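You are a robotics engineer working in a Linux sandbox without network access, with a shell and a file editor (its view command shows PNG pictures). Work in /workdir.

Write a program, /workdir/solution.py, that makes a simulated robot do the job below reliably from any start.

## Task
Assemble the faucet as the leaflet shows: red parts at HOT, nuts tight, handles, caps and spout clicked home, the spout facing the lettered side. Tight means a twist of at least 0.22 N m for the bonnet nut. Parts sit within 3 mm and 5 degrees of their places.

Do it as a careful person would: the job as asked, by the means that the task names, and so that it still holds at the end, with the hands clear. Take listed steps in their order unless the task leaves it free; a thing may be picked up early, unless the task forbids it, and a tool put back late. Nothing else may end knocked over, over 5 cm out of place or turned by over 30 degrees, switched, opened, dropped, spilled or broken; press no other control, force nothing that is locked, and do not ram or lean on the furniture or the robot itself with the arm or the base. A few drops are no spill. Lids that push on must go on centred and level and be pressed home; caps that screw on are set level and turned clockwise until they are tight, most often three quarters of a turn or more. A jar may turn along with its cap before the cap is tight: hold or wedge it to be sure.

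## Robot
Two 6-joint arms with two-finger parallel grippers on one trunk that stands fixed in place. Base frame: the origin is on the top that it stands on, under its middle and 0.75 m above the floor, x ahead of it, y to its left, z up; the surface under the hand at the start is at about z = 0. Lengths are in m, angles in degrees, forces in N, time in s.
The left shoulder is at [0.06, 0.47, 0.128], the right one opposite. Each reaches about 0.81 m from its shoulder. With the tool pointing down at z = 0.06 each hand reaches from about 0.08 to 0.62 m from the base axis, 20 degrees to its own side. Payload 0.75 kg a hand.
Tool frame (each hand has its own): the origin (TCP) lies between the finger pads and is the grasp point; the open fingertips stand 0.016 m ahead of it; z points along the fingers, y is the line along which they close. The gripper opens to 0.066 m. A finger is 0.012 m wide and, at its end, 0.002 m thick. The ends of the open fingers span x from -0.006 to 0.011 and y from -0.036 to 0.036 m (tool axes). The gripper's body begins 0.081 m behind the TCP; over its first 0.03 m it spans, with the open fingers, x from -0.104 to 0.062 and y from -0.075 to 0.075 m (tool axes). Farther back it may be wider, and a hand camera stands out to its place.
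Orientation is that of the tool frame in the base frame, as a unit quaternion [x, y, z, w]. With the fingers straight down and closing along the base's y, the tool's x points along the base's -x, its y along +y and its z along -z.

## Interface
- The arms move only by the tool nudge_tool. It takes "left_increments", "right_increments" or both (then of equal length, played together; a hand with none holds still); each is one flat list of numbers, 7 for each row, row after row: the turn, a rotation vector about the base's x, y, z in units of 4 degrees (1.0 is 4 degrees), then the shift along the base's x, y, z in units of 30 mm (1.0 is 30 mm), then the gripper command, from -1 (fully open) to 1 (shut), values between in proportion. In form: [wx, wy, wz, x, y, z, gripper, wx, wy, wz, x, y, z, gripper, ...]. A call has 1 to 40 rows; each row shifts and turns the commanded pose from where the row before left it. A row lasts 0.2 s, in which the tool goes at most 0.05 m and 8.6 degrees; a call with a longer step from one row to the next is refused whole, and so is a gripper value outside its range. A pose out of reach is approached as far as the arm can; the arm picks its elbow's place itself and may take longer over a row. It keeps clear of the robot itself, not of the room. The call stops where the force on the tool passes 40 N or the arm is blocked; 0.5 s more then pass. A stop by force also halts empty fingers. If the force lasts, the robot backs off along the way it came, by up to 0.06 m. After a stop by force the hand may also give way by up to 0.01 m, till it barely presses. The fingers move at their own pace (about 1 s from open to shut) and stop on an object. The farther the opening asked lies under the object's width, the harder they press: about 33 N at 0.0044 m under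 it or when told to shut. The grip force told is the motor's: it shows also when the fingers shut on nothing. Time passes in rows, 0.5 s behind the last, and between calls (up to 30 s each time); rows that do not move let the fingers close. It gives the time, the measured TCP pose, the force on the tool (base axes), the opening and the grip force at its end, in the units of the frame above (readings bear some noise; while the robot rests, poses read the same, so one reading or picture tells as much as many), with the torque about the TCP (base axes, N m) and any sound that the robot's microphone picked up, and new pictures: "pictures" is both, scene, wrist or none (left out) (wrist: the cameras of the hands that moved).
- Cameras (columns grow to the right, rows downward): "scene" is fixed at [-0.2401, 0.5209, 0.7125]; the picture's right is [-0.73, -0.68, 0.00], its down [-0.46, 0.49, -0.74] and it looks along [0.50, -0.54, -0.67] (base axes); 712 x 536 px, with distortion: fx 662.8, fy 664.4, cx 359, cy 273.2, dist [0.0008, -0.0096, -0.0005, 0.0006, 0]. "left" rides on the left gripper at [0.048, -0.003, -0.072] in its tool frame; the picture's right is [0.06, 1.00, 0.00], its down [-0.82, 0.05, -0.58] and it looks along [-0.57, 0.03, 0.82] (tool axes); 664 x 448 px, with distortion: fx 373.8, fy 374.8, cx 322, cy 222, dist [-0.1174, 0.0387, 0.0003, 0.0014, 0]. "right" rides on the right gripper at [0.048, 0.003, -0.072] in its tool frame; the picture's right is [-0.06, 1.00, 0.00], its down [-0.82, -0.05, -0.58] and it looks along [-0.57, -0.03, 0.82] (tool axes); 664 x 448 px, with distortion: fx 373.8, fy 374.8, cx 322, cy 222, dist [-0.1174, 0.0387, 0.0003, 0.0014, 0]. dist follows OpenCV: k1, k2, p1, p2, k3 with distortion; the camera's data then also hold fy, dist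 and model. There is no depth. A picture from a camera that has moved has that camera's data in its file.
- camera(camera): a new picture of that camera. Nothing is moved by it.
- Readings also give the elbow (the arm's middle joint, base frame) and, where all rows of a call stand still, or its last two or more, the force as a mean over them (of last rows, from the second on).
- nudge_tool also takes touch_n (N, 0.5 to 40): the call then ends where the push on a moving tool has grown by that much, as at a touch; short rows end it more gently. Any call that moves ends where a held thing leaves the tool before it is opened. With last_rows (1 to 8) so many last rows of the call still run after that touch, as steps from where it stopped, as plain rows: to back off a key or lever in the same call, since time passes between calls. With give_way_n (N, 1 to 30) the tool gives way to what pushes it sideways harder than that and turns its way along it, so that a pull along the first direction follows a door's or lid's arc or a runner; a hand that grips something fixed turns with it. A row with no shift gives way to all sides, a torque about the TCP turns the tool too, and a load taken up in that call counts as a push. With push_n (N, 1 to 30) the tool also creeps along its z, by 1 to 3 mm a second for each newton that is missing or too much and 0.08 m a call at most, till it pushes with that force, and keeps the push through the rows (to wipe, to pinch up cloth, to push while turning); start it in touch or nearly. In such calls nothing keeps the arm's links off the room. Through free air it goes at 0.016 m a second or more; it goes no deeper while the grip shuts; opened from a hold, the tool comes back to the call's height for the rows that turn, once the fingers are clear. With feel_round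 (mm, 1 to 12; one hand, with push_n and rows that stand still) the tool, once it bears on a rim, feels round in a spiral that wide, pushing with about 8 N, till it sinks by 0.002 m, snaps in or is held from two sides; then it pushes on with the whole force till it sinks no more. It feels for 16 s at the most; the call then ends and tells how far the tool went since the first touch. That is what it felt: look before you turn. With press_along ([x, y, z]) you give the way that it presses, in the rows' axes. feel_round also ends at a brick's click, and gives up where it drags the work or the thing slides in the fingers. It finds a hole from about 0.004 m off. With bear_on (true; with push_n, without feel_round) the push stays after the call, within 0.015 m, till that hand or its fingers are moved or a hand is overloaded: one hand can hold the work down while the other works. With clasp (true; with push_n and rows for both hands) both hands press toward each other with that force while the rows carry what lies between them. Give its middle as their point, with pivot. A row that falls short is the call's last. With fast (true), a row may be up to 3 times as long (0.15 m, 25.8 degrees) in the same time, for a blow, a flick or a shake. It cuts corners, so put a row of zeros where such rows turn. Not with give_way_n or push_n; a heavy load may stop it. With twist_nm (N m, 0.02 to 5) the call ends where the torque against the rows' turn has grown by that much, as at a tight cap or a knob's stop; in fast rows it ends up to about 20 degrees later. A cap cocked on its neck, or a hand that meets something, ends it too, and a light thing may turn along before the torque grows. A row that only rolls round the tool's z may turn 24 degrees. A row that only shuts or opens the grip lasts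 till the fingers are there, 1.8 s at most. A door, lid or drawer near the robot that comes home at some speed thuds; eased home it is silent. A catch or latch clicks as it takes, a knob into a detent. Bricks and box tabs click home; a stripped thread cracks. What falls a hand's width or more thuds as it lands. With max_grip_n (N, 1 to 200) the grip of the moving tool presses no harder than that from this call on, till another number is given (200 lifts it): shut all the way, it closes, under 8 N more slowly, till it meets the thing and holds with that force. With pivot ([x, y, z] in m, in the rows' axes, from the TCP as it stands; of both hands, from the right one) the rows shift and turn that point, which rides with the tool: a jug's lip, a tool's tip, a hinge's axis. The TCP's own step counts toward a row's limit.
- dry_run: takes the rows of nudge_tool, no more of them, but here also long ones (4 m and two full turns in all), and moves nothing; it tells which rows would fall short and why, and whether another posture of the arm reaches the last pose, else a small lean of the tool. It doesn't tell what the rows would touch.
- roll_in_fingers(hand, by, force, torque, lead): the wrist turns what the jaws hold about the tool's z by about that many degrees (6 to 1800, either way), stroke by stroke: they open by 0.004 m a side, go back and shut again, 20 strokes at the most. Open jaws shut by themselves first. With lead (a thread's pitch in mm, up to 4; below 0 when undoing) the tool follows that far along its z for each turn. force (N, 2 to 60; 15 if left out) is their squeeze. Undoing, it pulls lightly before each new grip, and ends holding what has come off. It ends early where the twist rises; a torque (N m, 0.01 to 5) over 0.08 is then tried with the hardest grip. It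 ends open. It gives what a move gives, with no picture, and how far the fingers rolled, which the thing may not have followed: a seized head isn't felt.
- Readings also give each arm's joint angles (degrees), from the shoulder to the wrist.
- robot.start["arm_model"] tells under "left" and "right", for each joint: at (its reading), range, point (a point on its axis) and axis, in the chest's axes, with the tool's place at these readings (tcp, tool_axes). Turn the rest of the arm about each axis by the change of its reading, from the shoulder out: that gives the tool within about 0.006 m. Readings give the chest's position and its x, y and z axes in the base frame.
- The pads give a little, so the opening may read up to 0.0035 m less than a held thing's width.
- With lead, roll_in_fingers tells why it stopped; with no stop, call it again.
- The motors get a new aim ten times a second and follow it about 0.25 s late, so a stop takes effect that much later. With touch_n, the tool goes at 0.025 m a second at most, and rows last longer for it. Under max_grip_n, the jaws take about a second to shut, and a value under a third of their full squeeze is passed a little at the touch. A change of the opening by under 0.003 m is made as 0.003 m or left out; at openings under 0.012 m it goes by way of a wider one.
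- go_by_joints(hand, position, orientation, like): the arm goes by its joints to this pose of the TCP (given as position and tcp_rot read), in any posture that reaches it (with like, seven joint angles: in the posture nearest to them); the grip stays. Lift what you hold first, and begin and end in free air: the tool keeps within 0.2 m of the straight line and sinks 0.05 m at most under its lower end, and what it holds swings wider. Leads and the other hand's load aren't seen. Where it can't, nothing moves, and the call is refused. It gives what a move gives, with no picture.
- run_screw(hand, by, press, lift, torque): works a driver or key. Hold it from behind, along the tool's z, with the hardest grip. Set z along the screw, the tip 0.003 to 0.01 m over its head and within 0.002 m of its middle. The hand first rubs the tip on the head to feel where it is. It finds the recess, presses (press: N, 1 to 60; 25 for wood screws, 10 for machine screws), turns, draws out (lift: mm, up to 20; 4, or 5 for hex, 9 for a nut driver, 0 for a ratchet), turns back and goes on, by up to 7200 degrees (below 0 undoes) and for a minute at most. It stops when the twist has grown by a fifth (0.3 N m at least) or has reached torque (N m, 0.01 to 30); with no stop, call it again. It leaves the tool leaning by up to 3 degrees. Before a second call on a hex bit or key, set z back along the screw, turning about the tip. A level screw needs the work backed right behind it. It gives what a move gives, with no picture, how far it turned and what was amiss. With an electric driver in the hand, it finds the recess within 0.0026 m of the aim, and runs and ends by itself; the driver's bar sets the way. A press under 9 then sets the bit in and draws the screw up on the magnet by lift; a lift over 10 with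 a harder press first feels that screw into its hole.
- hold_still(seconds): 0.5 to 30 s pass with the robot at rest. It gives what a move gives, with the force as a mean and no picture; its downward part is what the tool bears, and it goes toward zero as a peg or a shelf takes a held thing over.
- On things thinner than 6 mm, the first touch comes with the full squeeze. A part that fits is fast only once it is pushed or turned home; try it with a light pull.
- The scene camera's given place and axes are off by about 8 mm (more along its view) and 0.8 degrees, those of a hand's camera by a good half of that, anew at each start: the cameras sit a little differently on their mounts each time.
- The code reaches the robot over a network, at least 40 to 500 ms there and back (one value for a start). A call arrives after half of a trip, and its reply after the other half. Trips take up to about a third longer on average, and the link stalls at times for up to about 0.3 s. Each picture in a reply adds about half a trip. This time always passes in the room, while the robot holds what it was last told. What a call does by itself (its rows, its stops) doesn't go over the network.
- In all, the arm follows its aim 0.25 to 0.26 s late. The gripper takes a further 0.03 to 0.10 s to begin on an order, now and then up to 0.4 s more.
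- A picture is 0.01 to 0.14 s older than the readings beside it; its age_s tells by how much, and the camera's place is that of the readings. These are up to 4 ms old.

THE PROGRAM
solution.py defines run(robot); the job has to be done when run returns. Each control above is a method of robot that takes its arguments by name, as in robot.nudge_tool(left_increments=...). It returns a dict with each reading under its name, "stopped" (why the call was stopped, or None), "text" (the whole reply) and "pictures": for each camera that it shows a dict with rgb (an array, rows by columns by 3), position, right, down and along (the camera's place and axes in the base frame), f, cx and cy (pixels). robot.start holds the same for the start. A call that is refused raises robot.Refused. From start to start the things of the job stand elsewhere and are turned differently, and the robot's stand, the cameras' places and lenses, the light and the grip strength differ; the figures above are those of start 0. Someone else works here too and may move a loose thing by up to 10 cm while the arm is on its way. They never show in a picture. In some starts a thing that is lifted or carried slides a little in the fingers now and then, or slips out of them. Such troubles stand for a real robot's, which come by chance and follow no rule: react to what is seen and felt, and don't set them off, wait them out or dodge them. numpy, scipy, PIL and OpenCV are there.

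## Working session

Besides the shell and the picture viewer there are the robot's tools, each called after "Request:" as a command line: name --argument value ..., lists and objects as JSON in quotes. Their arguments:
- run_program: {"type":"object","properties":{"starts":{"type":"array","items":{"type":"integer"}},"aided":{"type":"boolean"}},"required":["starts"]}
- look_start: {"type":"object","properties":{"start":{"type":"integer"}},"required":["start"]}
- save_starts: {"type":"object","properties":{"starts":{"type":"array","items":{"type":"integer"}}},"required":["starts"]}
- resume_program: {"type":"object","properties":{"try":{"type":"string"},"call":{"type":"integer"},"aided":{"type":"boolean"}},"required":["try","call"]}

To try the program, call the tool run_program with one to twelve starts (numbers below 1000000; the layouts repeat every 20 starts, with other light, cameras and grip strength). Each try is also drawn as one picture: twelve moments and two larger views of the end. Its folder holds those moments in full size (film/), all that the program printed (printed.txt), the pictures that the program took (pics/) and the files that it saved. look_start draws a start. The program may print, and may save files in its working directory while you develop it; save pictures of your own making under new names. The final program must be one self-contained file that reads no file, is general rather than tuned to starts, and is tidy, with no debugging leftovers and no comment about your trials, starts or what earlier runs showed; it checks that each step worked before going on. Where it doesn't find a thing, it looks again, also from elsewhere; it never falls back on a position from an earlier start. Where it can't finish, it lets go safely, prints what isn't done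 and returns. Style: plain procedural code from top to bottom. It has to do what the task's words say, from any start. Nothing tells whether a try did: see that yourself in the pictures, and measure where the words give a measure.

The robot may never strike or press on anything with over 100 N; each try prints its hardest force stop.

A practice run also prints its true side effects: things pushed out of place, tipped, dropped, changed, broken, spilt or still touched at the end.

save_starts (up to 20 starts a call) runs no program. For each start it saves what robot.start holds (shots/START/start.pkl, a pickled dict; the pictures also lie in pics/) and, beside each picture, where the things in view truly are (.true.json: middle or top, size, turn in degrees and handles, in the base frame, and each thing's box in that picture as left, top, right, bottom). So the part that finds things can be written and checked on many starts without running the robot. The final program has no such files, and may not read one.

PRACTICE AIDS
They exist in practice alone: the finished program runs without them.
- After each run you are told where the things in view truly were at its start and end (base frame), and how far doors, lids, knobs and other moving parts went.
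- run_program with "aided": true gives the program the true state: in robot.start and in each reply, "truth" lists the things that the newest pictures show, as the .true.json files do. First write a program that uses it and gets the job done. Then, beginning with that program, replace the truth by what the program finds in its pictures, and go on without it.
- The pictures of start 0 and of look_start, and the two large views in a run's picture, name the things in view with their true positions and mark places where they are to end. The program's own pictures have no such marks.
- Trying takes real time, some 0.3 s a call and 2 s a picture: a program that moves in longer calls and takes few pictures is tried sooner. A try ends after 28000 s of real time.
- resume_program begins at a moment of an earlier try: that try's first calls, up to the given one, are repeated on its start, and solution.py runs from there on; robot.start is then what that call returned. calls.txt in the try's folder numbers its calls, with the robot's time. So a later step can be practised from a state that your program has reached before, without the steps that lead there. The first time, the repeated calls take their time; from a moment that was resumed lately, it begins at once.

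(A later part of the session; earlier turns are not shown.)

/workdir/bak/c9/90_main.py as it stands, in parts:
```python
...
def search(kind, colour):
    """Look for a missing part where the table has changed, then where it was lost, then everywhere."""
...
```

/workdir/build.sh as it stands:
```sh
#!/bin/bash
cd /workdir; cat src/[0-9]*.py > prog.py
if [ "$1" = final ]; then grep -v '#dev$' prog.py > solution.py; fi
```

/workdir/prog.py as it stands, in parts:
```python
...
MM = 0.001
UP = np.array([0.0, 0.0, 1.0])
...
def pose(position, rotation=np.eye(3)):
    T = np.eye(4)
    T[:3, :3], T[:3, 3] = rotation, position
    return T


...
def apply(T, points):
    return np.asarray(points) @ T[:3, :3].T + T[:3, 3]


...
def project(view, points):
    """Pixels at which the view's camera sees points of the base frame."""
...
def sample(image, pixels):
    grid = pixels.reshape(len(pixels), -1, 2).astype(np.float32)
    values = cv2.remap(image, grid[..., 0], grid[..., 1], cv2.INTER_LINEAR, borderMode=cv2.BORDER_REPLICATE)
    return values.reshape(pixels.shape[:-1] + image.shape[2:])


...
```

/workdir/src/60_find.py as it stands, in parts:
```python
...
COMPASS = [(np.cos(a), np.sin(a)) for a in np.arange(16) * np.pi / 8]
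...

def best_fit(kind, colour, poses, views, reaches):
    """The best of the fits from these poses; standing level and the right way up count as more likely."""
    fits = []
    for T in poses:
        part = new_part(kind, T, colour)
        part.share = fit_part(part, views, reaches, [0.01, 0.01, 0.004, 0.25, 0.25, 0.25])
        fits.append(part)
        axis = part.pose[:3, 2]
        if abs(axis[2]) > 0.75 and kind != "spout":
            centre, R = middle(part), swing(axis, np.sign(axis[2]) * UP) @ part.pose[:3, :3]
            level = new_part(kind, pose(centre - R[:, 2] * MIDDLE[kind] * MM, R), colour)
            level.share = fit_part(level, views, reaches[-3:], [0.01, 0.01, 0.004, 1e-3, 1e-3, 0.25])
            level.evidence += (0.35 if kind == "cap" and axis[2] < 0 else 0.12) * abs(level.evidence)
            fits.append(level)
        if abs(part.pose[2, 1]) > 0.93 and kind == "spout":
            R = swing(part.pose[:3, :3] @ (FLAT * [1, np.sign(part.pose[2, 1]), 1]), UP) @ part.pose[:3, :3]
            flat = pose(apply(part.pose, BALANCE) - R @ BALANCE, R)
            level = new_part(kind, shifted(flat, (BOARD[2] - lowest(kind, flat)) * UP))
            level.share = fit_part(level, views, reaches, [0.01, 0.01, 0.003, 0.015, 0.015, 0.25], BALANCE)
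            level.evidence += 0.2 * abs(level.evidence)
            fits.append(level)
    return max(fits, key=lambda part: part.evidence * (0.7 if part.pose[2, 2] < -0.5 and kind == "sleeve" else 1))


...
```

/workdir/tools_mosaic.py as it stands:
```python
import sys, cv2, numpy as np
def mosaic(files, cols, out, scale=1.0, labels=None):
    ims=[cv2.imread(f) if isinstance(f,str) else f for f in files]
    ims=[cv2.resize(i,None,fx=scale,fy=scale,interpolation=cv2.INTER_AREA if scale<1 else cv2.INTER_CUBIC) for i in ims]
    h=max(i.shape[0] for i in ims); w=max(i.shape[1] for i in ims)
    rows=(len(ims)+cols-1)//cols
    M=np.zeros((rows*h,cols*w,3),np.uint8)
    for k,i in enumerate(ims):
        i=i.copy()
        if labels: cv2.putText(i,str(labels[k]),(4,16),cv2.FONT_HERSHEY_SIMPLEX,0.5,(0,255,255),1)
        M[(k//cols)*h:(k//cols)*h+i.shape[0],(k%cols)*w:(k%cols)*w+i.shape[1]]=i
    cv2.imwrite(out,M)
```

```bash
cd /workdir && cp -r src bak/c15 && python3 - <<'E'
p='src/60_find.py'; s=open(p).read()
s=s.replace('''def best_fit(kind, colour, poses, views, reaches):''','''def shows_bore(nut, views):
    """Whether the upper face of a standing nut is broken by its wide bore, as it is when upside down."""
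    face = max(apply(nut.pose, np.outer([0, 16], MM * UP)), key=lambda point: point[2])
    ring = np.array(COMPASS) * MM @ nut.pose[:3, :2].T
    steps = [sample(view.lab, project(view, face + 16.3 * ring)) - sample(view.lab, project(view, face + 12.5 * ring))
             for view in views]
    return np.median(np.linalg.norm(steps, axis=2), axis=1).mean() > 9.5


def best_fit(kind, colour, poses, views, reaches):''')
s=s.replace('''            fits.append(level)
    return max(fits, key=lambda part: part.evidence * (0.7''','''            fits.append(level)
    for part in fits:
        if kind == "nut" and abs(part.pose[2, 2]) > 0.75 and shows_bore(part, views) != (part.pose[2, 2] < 0):
            part.evidence -= 0.4 * abs(part.evidence) + 20
    return max(fits, key=lambda part: part.evidence * (0.7''')
open(p,'w').write(s)
E
./build.sh; cat offline.py | head -60; ls runs | tail -30; ls tmp/*.py | head -50; cat tmp/t.py
```

```text
import pickle,glob,numpy as np,cv2,time
import prog as P
from prog import *
from tools_mosaic import mosaic
np.set_printoptions(precision=2,suppress=True,linewidth=170)
def recs(run): return [dict(pickle.load(open(f,'rb')),file=f) for f in sorted(glob.glob(f'/workdir/runs/{run}/rec/*.pkl'))]
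def init(start):
    S.arm={h:load_arm(start,h) for h in HANDS}; take_readings(start); S.calibration=[]; S.body=np.eye(4); S.body_seen=False; S.parts=[]
def viewof(d,h=None):
    h=h or [k for k in d['pictures'] if k!='scene'][0]
    take_readings(d); v=make_view(h,d['pictures'][h]); v.rgb=d['pictures'][h]['rgb']; return v
def show(v,pts=(),scale=1,box=None,cols=((0,255,0),(0,0,255),(255,0,255),(255,255,0)),gamma=1):
    rgb=v.rgb if hasattr(v,'rgb') else (cv2.cvtColor(v.lab,cv2.COLOR_Lab2RGB)*255).astype(np.uint8)
    im=(255*(rgb[...,::-1]/255.)**gamma).astype(np.uint8); x0=y0=0
    if box is not None:
        x0,y0=int(box[0]-box[2]),int(box[1]-box[2]); im=cv2.warpAffine(im,np.float32([[1,0,-x0],[0,1,-y0]]),(2*int(box[2]),2*int(box[2])))
    im=cv2.resize(im,None,fx=scale,fy=scale,interpolation=cv2.INTER_CUBIC)
    for k,Q in enumerate(pts):
        for u,w in Q:
            if abs(u)<3000 and abs(w)<3000: cv2.circle(im,(int(round((u-x0+.5)*scale-.5)),int(round((w-y0+.5)*scale-.5))),1,cols[k%len(cols)],-1)
    return im[::-1,::-1].copy()
def calib_str():
    return ' | '.join(f"{h[0]} {np.degrees(a.error[:6]).round(1)} {(a.error[6:9]*1e3).round(1)} {np.degrees(a.error[9:]).round(1)}" for h,a in S.arm.items())+f" body {(S.body[:2,3]*1e3).round(1)} {heading(S.body[:3,0]):.2f}"
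from devrun import truth_parts, things, readlog, KIND
def loadrun(run):
    R=recs(run); init(R[0]); S.parts=[]; S.scenery=[]; S.shapes=build_shapes()
    return R
def view(d,h=None):
    for k in HANDS: S.arm[k].error=d['errors'][k].copy()
    S.body=d['body']
    v=viewof(d,h); v.n=d['n']; v.tag=d['tag']; return v
def crop(v,c,size,out=260,pts=(),gamma=.8):
    px=project(v,c); dist=np.linalg.norm(c-v.camera[:3,3]); r=max(8,int(size/dist*374/2))
    return cv2.resize(show(v,pts,out/(2*r),(px[0],px[1],r),gamma=gamma),(out,out))
def outline_px(v,p):
    e=part_edges(p.kind,p.colour,apply(inverse(p.pose),v.camera[:3,3])); return project(v,apply(p.pose,e[:,:3]))
def side(v,p,x=(-32,32),z=(-6,60),k=7,gamma=.8):
    """rectified side view on the plane through the axis, mm grid"""
    ax=p.pose[:3,2]; u=unit(np.cross(ax,v.camera[:3,3]-p.pose[:3,3]))
    X,Z=np.meshgrid(np.arange(x[0],x[1],1/k),np.arange(z[1],z[0],-1/k))
    px=project(v,p.pose[:3,3]+(X[...,None]*u+Z[...,None]*ax)*MM); g=px.astype(np.float32)
    im=cv2.remap(v.rgb[...,::-1].copy(),g[...,0],g[...,1],cv2.INTER_CUBIC); im=(255*(im/255.)**gamma).astype(np.uint8)
    for a in range(-200,201,5):
        for b in range(-200,301,5): cv2.circle(im,(int((a-x[0])*k),int((z[1]-b)*k)),2 if a%10==0 and b%10==0 else 1,(0,255,0) if a and b else (0,0,255),-1)
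    return im
from devrun import gauge
def load(run):
    R=loadrun(run); D=[d for d in R if d['tag']=='survey']; V=[view(d) for d in D]
    T={}
    for d in R:
        for t in d.get('truth') or []:
            if 'centre' in t: T[(t['name'],tuple(np.round(t['centre'],2)))]=t
    return V,list(T.values())
def recal(run,extra=True):
    R=loadrun(run); seen=set(); V=[]
    for d in R[1:]:
        h=[k for k in d['pictures'] if k!='scene'][0]; v=viewof(d,h); v.n=d['n']
        if d['tag']=='survey': V.append(v); continue
        if h not in seen: calibrate_fingers(v); seen.add(h)
        else: calibrate_body(v)
041_start206
041_start207
041_start208
041_start209
041_start210
041_start211
042_start200
042_start201
042_start202
042_start203
042_start204
042_start205
042_start206
042_start207
042_start208
042_start209
042_start210
042_start211
043_start212
043_start213
043_start214
043_start215
043_start216
043_start217
043_start218
043_start219
043_start221
043_start226
043_start227
043_start231
tmp/60_alt.py
tmp/calls.py
tmp/cover.py
tmp/det.py
tmp/det2.py
tmp/hb.py
tmp/heldbias.py
tmp/helds.py
tmp/heldset.py
tmp/hs.py
tmp/lagdata.py
tmp/lead.py
tmp/nutdata.py
tmp/plan.py
tmp/plan2.py
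tmp/seats.py
tmp/sinks.py
tmp/sp.py
tmp/t.py
tmp/t2.py
tmp/t3.py
import sys; sys.path.insert(0,'/workdir/tmp')
from nutdata import *
def stepped(views,part):
    face=pose(apply(part.pose,16*MM*UP*(part.pose[2,2]>0)),part.pose[:3,:3]); ring=np.c_[COMPASS,np.zeros(16)]
    return [float(np.median(np.linalg.norm(sample(v.lab,project(v,apply(face,0.0163*ring)))-sample(v.lab,project(v,apply(face,0.0125*ring))),axis=1)).round(1)) for v in views]
runs=[r for r in sorted(os.listdir('runs')) if r.startswith('043_') or r in('042_start210','042_start205')]
k=0
for run,n,what,V,q in cases(runs):
    tilt=q.truth['tilt']
    if 30<tilt<150: continue
    k+=1
    if run=='043_start213' and 440<n<720 and k%4: continue
    out=[]
    for R in (np.eye(3),facing(0)):
        T=pose(q.centre-R[:,2]*0.008,R); p=new_part('nut',T); sh=fit_part(p,V,(14,9,6,4,3,3),[0.01,0.01,0.004,1e-3,1e-3,.25]); out.append((round(float(p.evidence)),stepped(V,p)))
    print(run[9:],n,what,tilt,out,flush=True)
```

```bash
cd /workdir && grep -n "PLAN spout" runs/043_start227/dev.txt | head; awk '/PLAN spout/{f=1} f' runs/043_start227/dev.txt | grep -v "   sink" | cut -c1-220 | head -90
```

```text
317:[822 t1406] PLAN spout middle right 16.9 tilt 34 at [ 425. -197.   11.] to None
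447:[1234 t1814] PLAN spout middle left 11.0 tilt 40 at [318.  34.  71.] to None
456:[1274 t1910] PLAN spout middle left 42.2 tilt 32 at [315.  43.  92.] to [390. 254.  29.]
464:[1292 t1958] PLAN spout middle left 28.4 tilt 46 at [390. 254.  29.] to [314.  31.  60.]
532:[1443 t2136] PLAN spout middle left 9.1 tilt 35 at [309.  28.  71.] to None
534:[1447 t2150] PLAN spout middle left 7.9 tilt 35 at [313.  23.  70.] to None
536:[1451 t2166] PLAN spout middle left 7.3 tilt 34 at [324.   7.  67.] to None
[822 t1406] PLAN spout middle right 16.9 tilt 34 at [ 425. -197.   11.] to None
[827 t1436] refit spout 0.67 0.66 [ 1.07  1.02 -0.05  0.35 -1.    4.79] tilt 3 TRUTH d[-2.7  1.   0.3] tilt 3
[835 t1444] at grasp [ 0.72  0.05  0.97 -0.    0.1   0.04] F[4.2 2.4 0.4] M[ 0.04 -0.12 -0.04] w35.8 g0.0
[836 t1445] shut [-0.61 -0.64  1.51 -0.21  0.49  0.23] F[ 3.3  2.2 -0.5] M[ 0.02 -0.06 -0.03] w16.2 g32.7
[838 t1447] held 0.26 firm [-0.78 -0.14  0.14  0.28  1.01 -0.21] [-3, -11, -10, -13, -19] F[-0.8 -1.  -4.7] M[ 0.03 -0.14 -0.04] w16.2 g33.0 TRUTH d[ -0.8   2.4 -23.6] tilt 2 vs 3
[841 t1461] held 0.4 firm [ 0.52 -0.2   0.03 -0.15 -0.67  0.07] [12, -5, 2, 7, -8] F[ 0.3 -0.1 -0.4] M[-0.12 -0.01  0.03] w16.2 g32.3 TRUTH d[  1.1  -3.3 -20.7] tilt 0 vs 17
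[841 t1461] body 1.0 3 marks 0 0 [ 0.78  0.   -0.    0.    0.    0.07]
[843 t1467] body 0.9 105 marks 77 78 [-0.23  0.45 -0.05 -0.01 -0.02  0.07]
[844 t1474] TROUBLE the right arm cannot place the spout as it holds it best_turn < hover < seat < mount < attempt
[848 t1478] held 0.32 firm [ 0.45 -0.18 -0.81  0.02 -1.23 -0.2 ] [3, -11, -9, -12, -4] F[-2.6 -3.8 -1.5] M[ 0.07 -0.15 -0.06] w16.2 g33.1 TRUTH d[ -0.8   3.8 -22.2] tilt 18 vs 1
[848 t1478] body 0.71 28 marks 22 22 [-0.1  -2.13 -0.01 -0.01 -0.   -0.03]
[858 t1488] CREEP MET (0, 0) [-1.83 -2.21 40.72  3.04 -1.46 -0.12] F[-1.1 -0.5 -2.6] M[ 0.07 -0.11 -0.08] w16.2 g33.0
[873 t1500] CREEP MET (-1.5, 0) [-2.01 -2.96 40.9   3.15 -2.99  0.76] F[ 1.6  1.8 -2.3] M[0.   0.03 0.08] w16.2 g33.3
[902 t1523] STUCK (1.5, 0) 24.4
[913 t1532] STUCK (0, 1.5) 24.2
[928 t1544] STUCK (0, -1.5) 24.2
[933 t1548] held 0.4 firm [ 1.79 -0.14  0.29 -0.5   0.28 -0.09] [12, -6, -5, -5, -9] F[-2.8 -2.9 -2.2] M[ 0.11 -0.17 -0.04] w16.2 g32.5 TRUTH d[ -0.4   0.8 -21. ] tilt 24 vs 2
[933 t1548] body 0.68 34 marks 25 25 [ 1.23 -0.07 -0.02 -0.01 -0.    0.7 ]
[951 t1563] STUCK (0, 0) 22.3
[968 t1577] STUCK (3, 0) 22.0
[983 t1589] STUCK (-3, 0) 22.6
[992 t1596] STUCK (0, 0) 21.9
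[1007 t1608] STUCK (1.5, 1.5) 22.0
[1019 t1618] STUCK (-1.5, -1.5) 22.7
[1024 t1622] held 0.31 firm [ 1.21 -0.37 -0.01 -0.08  0.33 -0.4 ] [3, -13, -14, -5, -1] F[ 2.8  3.7 -2.2] M[-0.02  0.04  0.11] w16.2 g33.1 TRUTH d[  2.2  -1.  -21.5] tilt 25 vs 0
[1024 t1622] body 0.85 26 marks 24 24 [-0.55  0.46 -0.02 -0.01 -0.   -0.26]
[1042 t1637] STUCK (1.5, -1.5) 22.6
[1059 t1651] STUCK (-1.5, 1.5) 22.3
[1074 t1663] STUCK (0, 3) 22.5
[1086 t1672] STUCK (0, -3) 22.4
[1097 t1682] STUCK (0, 0) 22.5
[1100 t1684] TROUBLE the spout does not go onto its place seat < put_away < attempt
[1104 t1694] held 0.38 firm [ 0.61 -0.3   0.43 -1.01  0.84 -0.29] [10, -28, -6, -29, -26] F[-0.3  1.2 -0.5] M[-0.11 -0.02 -0.06] w16.2 g32.6 TRUTH d[  2.2  -1.4 -22.1] tilt 24 vs 1
[1104 t1694] body 0.86 7 marks 5 5 [-1.33 -0.02 -0.    0.   -0.   -0.02]
[1106 t1699] body 0.92 106 marks 79 79 [-0.44  2.04 -0.03 -0.   -0.02 -0.36]
[1126 t1718] STUCK (0, 0) 22.5
[1142 t1731] STUCK (-1.5, 0) 22.3
[1156 t1743] STUCK (1.5, 0) 21.7
[1172 t1756] STUCK (0, 1.5) 22.0
[1184 t1766] STUCK (0, -1.5) 21.9
[1189 t1770] held 0.37 firm [ 1.11 -0.29  0.36 -0.89  0.27 -0.38] [8, -9, -21, -4, -10] F[ 0.3  0.2 -3.5] M[ 0.03 -0.05  0.06] w16.2 g32.9 TRUTH d[  2.8   1.2 -21.9] tilt 26 vs 1
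[1189 t1770] body 1.0 6 marks 6 6 [-1.39 -2.08 -0.   -0.   -0.    0.21]
[1191 t1776] body 0.91 101 marks 73 74 [ 0.04 -0.08 -0.03 -0.01 -0.01 -0.07]
[1211 t1795] STUCK (0, 0) 22.4
[1234 t1814] PLAN spout middle left 11.0 tilt 40 at [318.  34.  71.] to None
[1240 t1835] refit spout 0.26 0.23 [-12.19  12.76  -0.41   1.12  -0.07  -8.9 ] tilt 1 TRUTH d[ -44.9    7.2 -121.5] tilt 111
[1240 t1835] TROUBLE the spout is not where it was refit < approach < fetch < mount < attempt
[1242 t1842] changes [[192.0, 100.0, 18.0], [504.0, -428.0, 18.0], [464.0, -212.0, 18.0], [472.0, -292.0, 18.0], [480.0, -380.0, 18.0], [504.0, -348.0, 18.0], [448.0, -180.0, 18.0], [324.0, 60.0, 74.0], [408.0, -124.0, 1
[1248 t1855] examine [192. 100.  18.] []
[1255 t1868] examine [ 504. -428.   18.] []
[1261 t1880] examine [ 464. -212.   18.] [('spout', np.float64(0.22), np.float64(0.18), array([ 419., -197.,   35.]), 1, 'TRUTH d[-159.4  248.3  -58.3] tilt 111')]
[1267 t1893] examine [ 472. -292.   18.] [('spout', np.float64(0.14), np.float64(0.16), array([ 419., -196.,   34.]), 1, 'TRUTH d[-149.9  259.1  -59.3] tilt 111')]
[1274 t1910] examine [324.  60.  74.] [('spout', np.float64(0.77), np.float64(0.76), array([302.,  63.,  82.]), 111, 'TRUTH d[-0.4  0.8  0.6] tilt 111')]
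[1274 t1910] PLAN spout middle left 42.2 tilt 32 at [315.  43.  92.] to [390. 254.  29.]
[1278 t1935] refit spout 0.69 0.68 [ 0.16  0.42  0.67  1.3  -0.6   0.99] tilt 111 TRUTH d[-0.3  0.7 -0.2] tilt 111
[1281 t1941] at grasp [-0.76 -0.01 -0.83  0.24  0.07  0.14] F[0.  2.5 0.6] M[-0.04 -0.03 -0.04] w35.8 g0.1
[1282 t1942] shut [-0.53 -0.37 -0.81  0.12  0.07  0.15] F[-3.5  3.6  3.1] M[ 0.03  0.01 -0.01] w16.2 g33.1
[1284 t1944] held 0.68 firm [ 0.65  0.68  0.21  0.08 -0.55  0.17] [62, 42, 42, 46, 46] F[ 0.2 -0.8 -3.6] M[-0.04 -0.06 -0.04] w16.2 g33.5 TRUTH d[0.3 1.  0.3] tilt 111 vs 111
[1286 t1950] held 0.8 firm [ 0.81  0.59 -0.16  0.07 -0.32  0.05] [82, 55, 55, 60, 57] F[ 1.   1.  -0.5] M[0.   0.03 0.  ] w16.2 g33.0 TRUTH d[ 0.4  0.7 -1. ] tilt 94 vs 94
[1289 t1954]    >> nudge_tool stopped in row 6 (left hand): the force on the tool changed by as much as was asked; the c None
[1289 t1954] down [ 1.78 -0.23 -0.09 -0.07 -0.32  0.1 ] F[-0.8  0.7 -0.9] M[-0.1  -0.22  0.05] w16.2 g33.2
[1292 t1958] PLAN spout middle left 28.4 tilt 46 at [390. 254.  29.] to [314.  31.  60.]
[1296 t1978] refit spout 0.73 0.81 [ 0.49 -1.03 -0.33 -0.43  0.11 -0.76] tilt 94 TRUTH d[-0.8  0.9 -0.6] tilt 93
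[1300 t1984] at grasp [ 0.37 -0.08  0.5   0.04 -0.22 -0.2 ] F[ 0.5 -0.2  0.8] M[-0.02  0.04 -0.02] w36.2 g0.1
[1301 t1985] shut [-0.35  0.28 -0.65  0.14 -0.03 -0.27] F[1.1 0.5 3.5] M[ 0.09 -0.02 -0.02] w16.2 g33.3
[1303 t1987] held 0.73 firm [ 0.72  0.42 -0.74  0.08  0.73 -0.31] [38, -4, 20, -18, 0] F[-1.   0.3 -3.9] M[-0.07 -0.16  0.04] w16.2 g32.8 TRUTH d[0.2 0.9 0.1] tilt 94 vs 93
[1305 t1996] held 0.58 LOOSE [-0.15  0.34  0.24 -0.16 -5.94 -1.76] [13, 8, -16, 8, 15] F[ 1.7  0.6 -0.5] M[ 0.16  0.07 -0.1 ] w16.2 g32.6 TRUTH d[-0.8  1.  -1.2] tilt 5 vs 7
[1305 t1996] body 0.91 11 marks 0 0 [-0.03 -0.   -0.   -0.   -0.    0.62]
[1307 t2000] body 0.94 52 marks 35 36 [-0.3  -0.68  0.19  0.12  0.06  0.16]
[1310 t2006] held 0.45 firm [ 0.47 -0.12  0.04  0.14 -0.47  0.16] [14, -3, -1, -2, -4] F[-2.6  1.5 -2.1] M[ 0.1  -0.03  0.04] w16.2 g32.8 TRUTH d[-0.3  0.7 -1.4] tilt 2 vs 1
[1310 t2006] body 1.0 10 marks 0 0 [-0.06 -0.   -0.   -0.   -0.    0.05]
[1312 t2011] body 0.98 57 marks 40 41 [-0.22  0.16 -0.02  0.01  0.   -0.05]
[1330 t2028] STUCK (0, 0) 22.3
[1342 t2038] STUCK (-1.5, 0) 21.8
[1355 t2048] STUCK (1.5, 0) 22.7
[1373 t2062] STUCK (0, 1.5) 22.6
[1382 t2070] STUCK (0, -1.5) 22.2
[1387 t2074] held 0.62 firm [-2.09  0.07 -0.03 -0.2   3.72 -0.33] [31, 2, 5, -2, 4] F[ 0.4 -0.3 -3.6] M[ 0.01 -0.03  0.12] w16.2 g32.2 TRUTH d[-3.6 -2.4 -2.8] tilt 8 vs 8
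[1387 t2074] body 0.9 10 marks 0 0 [ 0.35  0.    0.   -0.    0.    0.13]
[1389 t2080] body 0.98 45 marks 29 29 [-0.3   0.15  0.    0.    0.   -0.18]
[1390 t2084] TROUBLE the left arm cannot place the spout as it holds it best_turn < hover < seat < mount < attempt
[1394 t2088] held 0.63 firm [-1.21  0.08  0.06  0.19  2.11 -0.08] [32, 22, 2, 25, 5] F[-4.4  3.5 -2.8] M[ 0.03 -0.01  0.09] w16.2 g33.3 TRUTH d[-2.9 -0.4 -3.2] tilt 1 vs 1
[1394 t2088] body 0.5 14 marks 1 3 [  4.24 -16.1    0.    -0.    -0.    -1.15]
[1396 t2093] body 0.95 58 marks 41 42 [ 0.29  0.1  -0.03  0.    0.    0.21]
[1414 t2111] STUCK (0, 0) 23.0
[1443 t2136] PLAN spout middle left 9.1 tilt 35 at [309.  28.  71.] to None
[1447 t2150] refit spout 0.38 0.26 [  3.97  -5.41  -1.11   1.02   0.28 -10.61] tilt 1 TRUTH d[-0.1  1.5 -8.8] tilt 4
[1447 t2150] PLAN spout middle left 7.9 tilt 35 at [313.  23.  70.] to None
[1451 t2166] refit spout 0.33 0.22 [ 10.87 -15.57  -2.09  -1.55   1.03 -17.47] tilt 2 TRUTH d[ 0.9 13.8 -8. ] tilt 4
[1451 t2166] PLAN spout middle left 7.3 tilt 34 at [324.   7.  67.] to None
```

```bash
cd /workdir && ls runs/043_start227/shots | awk '$0>"0820" && $0<"0940"' ; cat m.sh; ./m.sh 3 0.75 043_start227:0827 043_start227:0838 043_start227:0841 043_start227:0848 043_start227:0933; sed -n '/^def held_truth/,/^def /p' devrun.py; sed -n 536,600p runs/043_start227/dev.txt | grep -v "   sink" | cut -c1-200
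```

```text
0820_095_measure.jpg
0820_096_measure.jpg
0827_097_refit.jpg
0827_098_refit.jpg
0838_099_held.jpg
0841_100_held.jpg
0841_101_nobody.jpg
0844_102_hover.jpg
0848_103_held.jpg
0848_104_hover.jpg
0933_105_held.jpg
0933_106_hover.jpg
#!/bin/bash
# ./m.sh cols scale run:file ...
python3 - "$@" <<'PY'
import sys,glob
sys.path.insert(0,'/workdir')
from tools_mosaic import mosaic
fs=[];lb=[]
for a in sys.argv[3:]:
    r,p=a.split(':'); g=sorted(glob.glob(f'/workdir/runs/{r}/{p}' if '/' in p or p.endswith('png') else f'/workdir/runs/{r}/shots/{p}*')); fs+=g; lb+=[r[4:]+' '+x.split('/')[-1][:16] for x in g]
mosaic(fs,int(sys.argv[1]),'/workdir/tmp/a.png',float(sys.argv[2]),lb)
PY
def held_truth(hand,G):
    p=S.arm[hand].held; T=tool_pose(hand)@G; c=centre_of(p.kind,T); q=true_of(p,c)
    return '' if q is None else f"TRUTH d{((q.centre-c)*1e3).round(1)} tilt {q.truth['tilt']} vs {angle(T[:3,2],UP):.0f}"
def seat_truth(p):
[1451 t2166] PLAN spout middle left 7.3 tilt 34 at [324.   7.  67.] to None
[1455 t2180] refit spout 0.41 0.2 [-17.38   6.67  -3.58  -1.97   1.48  13.16] tilt 5 TRUTH d[11.2  7.2 -4.8] tilt 5
[1458 t2184] at grasp [ 0.64  0.68  0.09  0.16 -0.26  0.06] F[0.2 0.8 2.1] M[ 0.12 -0.01  0.08] w36.5 g0.8
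[1459 t2186] shut [ 6.56  7.8  -2.78  1.41 -0.38  0.6 ] F[-2.5 12.   6.4] M[0.47 0.01 0.04] w17.4 g33.2
[1461 t2188] held 0.66 firm [-2.26  0.13  1.01 -0.78  0.82  1.57] [50, 41, 33, 28, 21] F[-0.2 -0.9 -3.3] M[-0.02 -0.04 -0.06] w16.2 g33.2 TRUTH d[ 2.7 -0.6 -0.4] tilt 4 vs 4
[1463 t2195] held 0.56 firm [-1.61  0.24  0.69 -0.28  0.04  1.71] [36, 30, 28, 29, 30] F[ 0.8  0.2 -0.5] M[ 0.09 -0.04 -0.06] w16.2 g32.6 TRUTH d[-0.4 -4.2 -1.2] tilt 2 vs 2
[1463 t2195] body 0.82 28 marks 0 0 [ 0.52 -0.92 -0.   -0.    0.    0.11]
[1465 t2202] body 0.93 143 marks 107 111 [ 0.54 -0.17  0.04 -0.   -0.01  0.03]
[1498 t2238] body 0.82 152 marks 65 79 [-0.19  0.   -0.   -0.   -0.   -0.11]
[1498 t2238] measure spout 0.64 [ 0.46 -0.43  1.76  0.51 -1.92  1.46] [113, 129, 129, 65, 11, 10, 141, 135, 126, 62, 15, 13, 136, 128, 116, 12, 30, 11] TRUTH d[-3.5 -3.1 -0. ] tilt 2 yaw 3.0
[1498 t2238] SWIVEL left 2.4 -1 -1 [0.   0.   0.07] 35
[1502 t2250] refit spout 0.65 0.54 [-0.13  0.96 -0.73 -0.58 -0.47  2.07] tilt 2 TRUTH d[-0.1 -0.8  1. ] tilt 2
[1505 t2253] at grasp [-0.13  0.29  0.54 -0.02  0.02  0.22] F[ 0.6 -0.5  0.9] M[ 0.07  0.05 -0.05] w36.2 g0.1
[1506 t2255] shut [-0.68 -0.22  0.28 -0.03 -0.04  0.12] F[-0.4  1.   2.7] M[ 0.05 -0.01  0.  ] w16.2 g32.8
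[1507 t2256]    turned -1 [-0.45  0.37 -0.46 -0.23 -0.19 -0.14] F[-2.6  3.  -1. ] M[ 0.   -0.12  0.03] w16.2 g33.3
[1513 t2260]    >> nudge_tool None snap
[1520 t2273] body 0.79 159 marks 64 79 [ 0.05  0.13  0.   -0.   -0.    0.07]
[1520 t2273] measure spout 0.65 [-0.12 -0.03 -0.24  0.64  0.4  -0.2 ] [135, 131, 129, 59, 25, 8, 129, 117, 107, 33, 21, -2, 138, 128, 125, 63, 25, 11] TRUTH d[-0.5 -2.2 -0. ] tilt 0 yaw 2.0
[1520 t2273] RESULT spout middle True -0.2 0.7 -0.2
[1520 t2273] CHECKPOINT step12 1520
[1521 t2278] END 0
```

View /workdir/tmp/a.png

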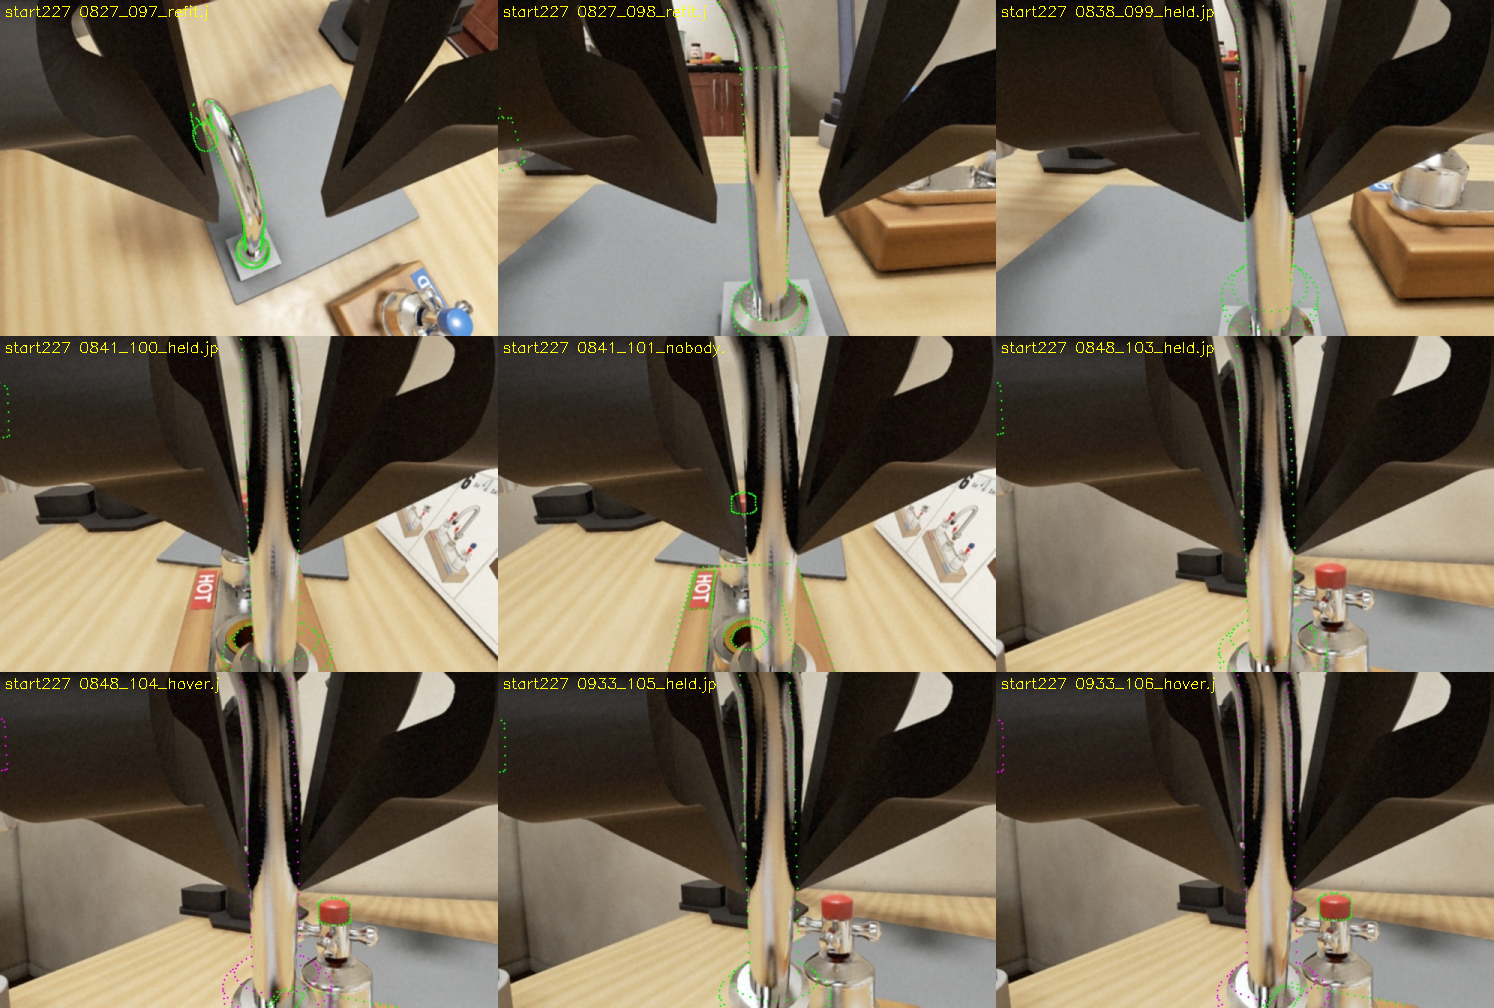

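```bash
cd /workdir && python3 - <<'E'
import re,glob,os,numpy as np
tot={};bad=[]
for f in sorted(glob.glob('runs/0[34]*/dev.txt')):
    run=f.split('/')[1]
    if int(run[:3])<33: continue
    kind=None
    for l in open(f):
        m=re.search(r'PLAN (?:red |blue )?(\w+)',l)
        if m: kind=m[1]; first=True
        m=re.match(r'\[(\d+) t\d+\] held ([\d.]+) (\w+).*TRUTH d\[([^]]*)\] tilt (\d+) vs (\d+)',l)
        if m:
            d=np.array(m[4].split(),float); tot[kind]=tot.get(kind,0)+first
            if (abs(d[2])>6 or abs(int(m[5])-int(m[6]))>10): bad.append((run,kind,m[1],m[2],m[3],d,m[5],m[6]))
            first=False
print(tot)
for b in bad: print(*b)
E
grep -h "held" runs/04[0-3]*/dev.txt | grep "w16" | awk '{print $4}' | sort -n | uniq -c | awk '{printf "%s:%s ",$2,$1}'
```

```text
{'spout': 77, 'valve': 120, 'nut': 126, 'sleeve': 45, 'bell': 116, 'handle': 92, 'cap': 100, None: 1}
034_start21 spout 813 0.24 firm [ -3.8   0.6 -29.4] 3 4
038_start124 cap 896 0.51 firm [-0.7  1.1  3.5] 30 153
038_start124 cap 918 0.12 firm [ 0.1  0.5 -1.6] 179 5
038_start125 spout 864 0.56 LOOSE [0.9 0.8 6.2] 6 7
038_start129 spout 1207 0.29 firm [-10.    9.   -9.9] 16 1
038_start130 valve 134 0.08 firm [ -3.    1.9 -22.5] 8 90
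039_start149 cap 834 0.42 firm [-2.7  0.7 -1. ] 12 1
041_start208 spout 126 0.4 LOOSE [ 3.6  0.8 -6.6] 103 107
041_start208 spout 150 0.45 LOOSE [ 3.5  0.7 -6.5] 103 107
041_start208 spout 176 0.44 LOOSE [ 4.8 -1.2 11.5] 106 104
041_start208 spout 178 0.24 LOOSE [ 6.9 -2.7 12.8] 116 112
041_start208 spout 199 0.44 LOOSE [2.3 0.2 6.5] 110 105
041_start208 spout 201 0.37 LOOSE [ 4.9 -1.2 11.5] 116 114
041_start208 spout 247 0.41 LOOSE [  2.9  -1.8 -12.8] 103 104
041_start208 spout 270 0.32 firm [ 3.5 -3.3 -6.8] 104 105
041_start208 spout 294 0.32 firm [ 3.6 -0.5 -7.5] 106 107
041_start208 spout 377 0.4 firm [  2.3  -2.4 -11.8] 104 105
041_start208 spout 442 0.33 firm [  3.6  -2.2 -13.2] 103 99
041_start208 spout 477 0.3 firm [  4.9  -3.2 -10.9] 102 102
041_start208 spout 525 0.42 firm [ 3.8 -0.4 -7.9] 102 106
041_start208 spout 548 0.38 LOOSE [ 4.  -1.7  8.6] 108 103
041_start208 spout 550 0.07 firm [ -1.2 -20.8 -14.8] 116 73
041_start208 spout 843 0.24 firm [ 2.2 12.7 -5. ] 14 2
042_start210 nut 151 0.52 LOOSE [-1.2 -1.  -6.8] 175 172
043_start213 nut 324 0.37 firm [ 0.1 -0.3 -2.3] 180 1
043_start213 nut 326 0.35 firm [-0.2  0.7 -1.6] 179 0
043_start213 nut 391 0.3 firm [-0.6 -0.3 -1.6] 180 2
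043_start213 nut 393 0.34 firm [-0.6  0.2 -0.8] 176 5
043_start213 nut 636 0.39 firm [ 0.5 -0.6 -1.1] 180 1
043_start213 nut 638 0.33 firm [-0.8  0.2 -0.6] 176 4
043_start213 nut 737 0.51 LOOSE [-0.3 -0.  -7. ] 178 172
043_start227 spout 838 0.26 firm [ -0.8   2.4 -23.6] 2 3
043_start227 spout 841 0.4 firm [  1.1  -3.3 -20.7] 0 17
043_start227 spout 848 0.32 firm [ -0.8   3.8 -22.2] 18 1
043_start227 spout 933 0.4 firm [ -0.4   0.8 -21. ] 24 2
043_start227 spout 1024 0.31 firm [  2.2  -1.  -21.5] 25 0
043_start227 spout 1104 0.38 firm [  2.2  -1.4 -22.1] 24 1
043_start227 spout 1189 0.37 firm [  2.8   1.2 -21.9] 26 1
0.07:1 0.24:2 0.26:1 0.3:1 0.31:1 0.32:3 0.33:1 0.34:1 0.35:1 0.36:1 0.37:2 0.38:3 0.4:4 0.41:2 0.42:3 0.43:1 0.44:2 0.45:3 0.46:1 0.47:1 0.49:1 0.5:1 0.51:3 0.52:1 0.53:1 0.54:1 0.55:1 0.56:5 0.57:3 0.58:1 0.59:3 0.6:3 0.61:5 0.62:1 0.63:4 0.64:3 0.65:2 0.66:4 0.68:3 0.69:2 0.7:3 0.71:1 0.72:2 0.73:4 0.74:2 0.75:1 0.76:1 0.78:1 0.8:1 0.81:1 0.89:1 
```

```bash
cd /workdir && cat src/45_parts.py; sed -n '/^def spout_line/,/^def /p' src/*.py | head -5; cat tmp/helds.py | head -40
```

```text
# ---------------------------------------------------------------- the parts

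# A part's frame has its origin in the middle of its foot and z along its axis. Sizes are in mm.
TINT = {"red": (0, -0.95, -0.25), "blue": (0.1, 0, 1), "brass": (0, 0, -1), "chrome": ANY}
KNOB = [(4, 10), (3.7, 17), (6.1, 23.6), (5.9, 25.8), (2.9, 27.8)]
KNOB_HEIGHT = 12.3
SHAPES = {  # turned pieces: material, then (radius, height) from the foot up; a third number marks a crease
    "valve": [("paint", [(8.9, 0), (9.9, 0.9), (9.9, 21.8), (6.7, 21.8), (6.7, 35.8), (5.9, 36.6)]),
              ("brass", [(3.7, 36.6), (3.7, 53.1), (3.1, 53.8)])],
    "nut": [("brass", [(18.7, 0), (18.7, 15.3), (18.2, 16, 1)])],
    "bell": [("chrome", [(24.75, 0), (24.75, 2), (23.75, 3.5), (23.55, 23), (22.45, 26.8), (13.05, 35, 1)])],
    "sleeve": [("chrome", [(21.4, 0), (21.5, 3, 1), (20.2, 4), (20.2, 23, 1), (19.5, 24)])],
    "handle": [("chrome", [(10.6, 0, 1), (10, 6), (10.2, 20.4, 1)]), ("brass", [(4.3, 20.4), (4.55, 25.2), (4, 26)])],
    "cap": [("paint", [(10.3, 0), (10.2, 10.6), (7.9, 12.4), (4, 13.7)])],
    "spout": [("chrome", [(18, 21.5), (18, 27, 1), (14, 31, 1), (8, 31), (8, 131)])]}
HOLES = {"nut": [(7.3, 16), (14.5, 0)], "bell": [(7.6, 35), (22, 0)], "sleeve": [(14.3, 24), (14.5, 0)],
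         "handle": [(4.4, 0)], "cap": [(5.6, 0)]}  # radius and height of the dark openings
STACKS = {"valve": [(10, 0, 22), (6.7, 22, 37), (4, 37, 54)], "nut": [(19, 0, 16)], "bell": [(24.5, 0, 35)],
          "sleeve": [(21, 0, 24)], "handle": [(28, 0, 18.5), (5, 18.5, 26)], "cap": [(10.5, 0, 14)], "spout": [(18, 0, 31)]}
SPOUT = [50.0, 131.0, 119.0, 8.0]
AERATOR = [(10.5, 103.5), (10.5, 119.5)]


def spout_line():
    bend, top, outlet, _ = SPOUT
    a = np.radians(np.arange(0, 181, 15))
    return np.r_[[[0, 0, 0]], np.c_[bend - bend * np.cos(a), 0 * a, top + bend * np.sin(a)], [[2 * bend, 0, outlet]]] * MM


def new_part(kind, T, colour=None):
    return SimpleNamespace(kind=kind, colour=colour, pose=T, boss=None, hand=None, strayed=False, clicked=False, done=False)


def turned(T, material, profile, ends=True):
    """A solid of revolution about the z of pose T, with sample points on its rims and flanks."""
    rz = np.array([vertex[:2] for vertex in profile], float) * MM
    along = unit(np.diff(np.r_[[[0, rz[0, 1]]], rz, [[0, rz[-1, 1]]]], axis=0))
    normals = np.c_[along[:, 1], -along[:, 0]]
    rims, flanks = [np.zeros((0, 11))], [np.zeros((0, 5))]
    for i, (r, z) in enumerate(rz):
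        (r1, z1), (r2, z2) = normals[i], normals[i + 1]
        if r1 * z2 - z1 * r2 > 0 and ends:
            a = np.linspace(0, 2 * np.pi, int(10 + 1.7 * r / MM), endpoint=False)
            rims.append(np.c_[np.cos(a), np.sin(a), np.tile([r, z, r1, z1, r2, z2, len(profile[i]) > 2, i, 0], (len(a), 1))])
        if i and z - rz[i - 1, 1] > 1.5 * MM:
            count = int(np.ceil(np.linalg.norm(rz[i] - rz[i - 1]) / (3.5 * MM)))
            share = (np.arange(count)[:, None] + 0.5) / count
            flanks.append(np.c_[rz[i - 1] + share * (rz[i] - rz[i - 1]), np.tile(normals[i], (count, 1)), i - 1 + share])
    return SimpleNamespace(pose=T, back=inverse(T), material=material, rz=rz,
                           rims=np.concatenate(rims), flanks=np.concatenate(flanks))


def build_shapes():
    """The turned pieces of each kind of part."""
    shapes = {kind: [turned(np.eye(4), *piece) for piece in pieces] for kind, pieces in SHAPES.items()}
    for yaw in range(0, 360, 90):
        T = pose(KNOB_HEIGHT * MM * UP, spin(UP, yaw) @ spin([0, 1, 0], 90))
        shapes["handle"].append(turned(T, "chrome", KNOB))
    shapes["spout"].append(turned(pose([2 * SPOUT[0] * MM, 0, 0]), "chrome", AERATOR))
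    line = spout_line()[1:]
    for a, b in zip(line, line[1:]):
        profile = [(SPOUT[3], 0), (SPOUT[3], np.linalg.norm(b - a) / MM)]
        shapes["spout"].append(turned(pose(a, swing(UP, b - a)), "chrome", profile, ends=False))
    return shapes


def piece_edges(piece, eye, colour):
    """Outline and creases of a turned piece as seen from the eye, all in the piece's frame."""
    c, s, r, z, r1, z1, r2, z2, crease = piece.rims.T[:9]
    out, up = c * eye[0] + s * eye[1] - r, eye[2] - z
    first, second = r1 * out + z1 * up > 0, r2 * out + z2 * up > 0
    rims = np.c_[r * c, r * s, z, -s, c, 0 * c, (r1 + r2) * c, (r1 + r2) * s, z1 + z2, np.outer(first != second, colour)]
    edges = [rims[(first != second) | (first & (crease > 0))]]
    r, z, nr, nz = piece.flanks.T[:4]
    cosine = (r - nz * (eye[2] - z) / nr) / (np.hypot(eye[0], eye[1]) + 1e-9)
    r, z, nr, nz, cosine = (x[np.abs(cosine) < 0.95] for x in (r, z, nr, nz, cosine))
    for side in (1, -1):
        a = np.arctan2(eye[1], eye[0]) + side * np.arccos(cosine)
        c, s = np.cos(a), np.sin(a)
        edges.append(np.c_[r * c, r * s, z, -nz * c, -nz * s, nr, nr * c, nr * s, nz, np.tile(colour, (len(r), 1))])
    return np.concatenate(edges)


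def part_edges(kind, colour, eye):
    """The edges of a part that show from the eye, both in the part's frame."""
    edges = []
    for piece in S.shapes[kind]:
        tint = TINT[colour if piece.material == "paint" else piece.material]
        edges.append(carried(piece.pose, piece_edges(piece, apply(piece.back, eye), tint)))
    for radius, height in HOLES.get(kind, []):
        if unit(eye - height * MM * UP)[2] * (1 if height else -1) > 0.2:
            edges.append(ring_edge(height * MM * UP, radius * MM, int(10 + 1.7 * radius), (0.8, 0, 0)))
    edges = np.concatenate(edges)
    rays = edges[:, None, :3] + unit(eye - edges[:, :3])[:, None] * (np.geomspace(1.5, 45, 14) * MM)[:, None]
    hidden = np.zeros(len(edges), bool)
    for piece in S.shapes[kind][:6]:
        x, y, z = apply(piece.back, rays).T
        hidden |= (np.hypot(x, y) < np.interp(z, piece.rz[:, 1], piece.rz[:, 0], 0, 0) - 0.3 * MM).any(0)
    return edges[~hidden]


def match_part(view, part, reach):
    """The part's edges found in the view, with their points in the part's frame."""
    back = inverse(part.pose)
    edges = part_edges(part.kind, part.colour, apply(back, view.camera[:3, 3]))
    match = match_edges(view, carried(part.pose, edges), reach)
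    match.points = apply(back, match.points)
    return match


def fit_part(part, views, reaches, doubt, centre=np.zeros(3)):
    """Move the part onto its edges in the views; doubt is how far this point of it may shift and turn, in base axes."""
    start, stiffness = part.pose @ pose(centre), np.asarray(doubt, float) ** -2
    for reach in reaches:
        matches = [match_part(view, part, reach) for view in views]
        for _ in range(3):
            pivot, good = part.pose @ pose(centre), 0
            H, g = np.diag(stiffness), stiffness * difference(start, pivot)
            for view, match in zip(views, matches):
                points = apply(part.pose, match.points)
                r, d, w = misfit(view, match, points, max(0.7, reach / 4))
                J = np.c_[d, np.cross(points - pivot[:3, 3], d)]
                H, g, good = H + 0.3 * J.T * w @ J, g + 0.3 * J.T * w @ r, good + (match.weight * (np.abs(r) < 1)).sum()
            part.pose = nudged(pivot, -np.linalg.solve(H, g)) @ pose(-centre)
    tried = sum(match.tried for match in matches)
    part.evidence, part.tried = good - 0.35 * tried, tried
    return good / max(tried, 1)


def spout_line():
    bend, top, outlet, _ = SPOUT
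    a = np.radians(np.arange(0, 181, 15))
    return np.r_[[[0, 0, 0]], np.c_[bend - bend * np.cos(a), 0 * a, top + bend * np.sin(a)], [[2 * bend, 0, outlet]]] * MM

import re,glob,os,numpy as np
from devrun import *
def nums(s): return np.array([float(x) for x in re.findall(r'-?\d+\.?\d*(?:e-?\d+)?',s)])
rows=[]
for d in sorted(sum([glob.glob(f'runs/{r}_*') for r in os.environ['R'].split()],[])):
    L={r['n']:r for r in readlog(d[5:])}; lines=open(d+'/dev.txt').read().split('\n')
    for ln in lines:
        m=re.match(r'\[(\d+) t\d+\] (.*)',ln)
        if not m: continue
        n,t=int(m[1]),m[2].strip()
        if t.startswith('PLAN'):
            w=t.split(); kind=w[2] if w[1] in('red','blue') else w[1]; hand='left' if ' left ' in t else 'right'; acc=np.zeros(6); cur=dict(run=d[-2:],n=n,kind=kind,ev=[]); 
        elif t.startswith('shut'): rows.append(cur)
        elif t.startswith('held'):
            tr=re.search(r'TRUTH d\[([^\]]*)\] tilt (\d+) vs (\d+)',t)
            if not tr: continue
            dp=nums(t[t.index('['):t.index(']')]); tot=acc+dp
            if 'LOOSE' in t: acc=tot
            R=Rotation.from_quat(L[n][hand+'_tcp_rot']).as_matrix(); yaw=heading(np.cross(R[:,1],UP)); pitch=np.degrees(np.arcsin(R[:,2]@spin(UP,yaw)[:,0]))
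            h=spin(UP,-yaw)@nums(tr[1]); cur['ev'].append((h[0]-tot[0],h[2]-tot[2],h[0],h[2],'LOOSE' in t,pitch,int(tr[2]),int(tr[3]),n))
for k in ['valve','nut','sleeve','bell','handle','cap','spout']:
    E=np.array([e for r in rows if r['kind']==k for e in r['ev']],float); F=E[E[:,4]==0]
    print(k,len(E),'kin',np.median(E[:,:2],0).round(1),(1.5*np.median(np.abs(E[:,:2]-np.median(E[:,:2],0)),0)).round(1),'firm',np.median(F[:,2:4],0).round(1),(1.5*np.median(np.abs(F[:,2:4]-np.median(F[:,2:4],0)),0)).round(1))
    for r in rows:
        if r['kind']==k and any(abs(e[0])>2.3 or abs(e[1])>2.3 or e[4] for e in r['ev']): print('   ',r['run'],r['ev'][0][8],' | '.join(f"p{e[5]:.0f} kin {e[0]:.1f} {e[1]:.1f} vis {e[2]:.1f} {e[3]:.1f}{' L'*e[4]} t{e[6]}/{e[7]}" for e in r['ev'][:3]))
```

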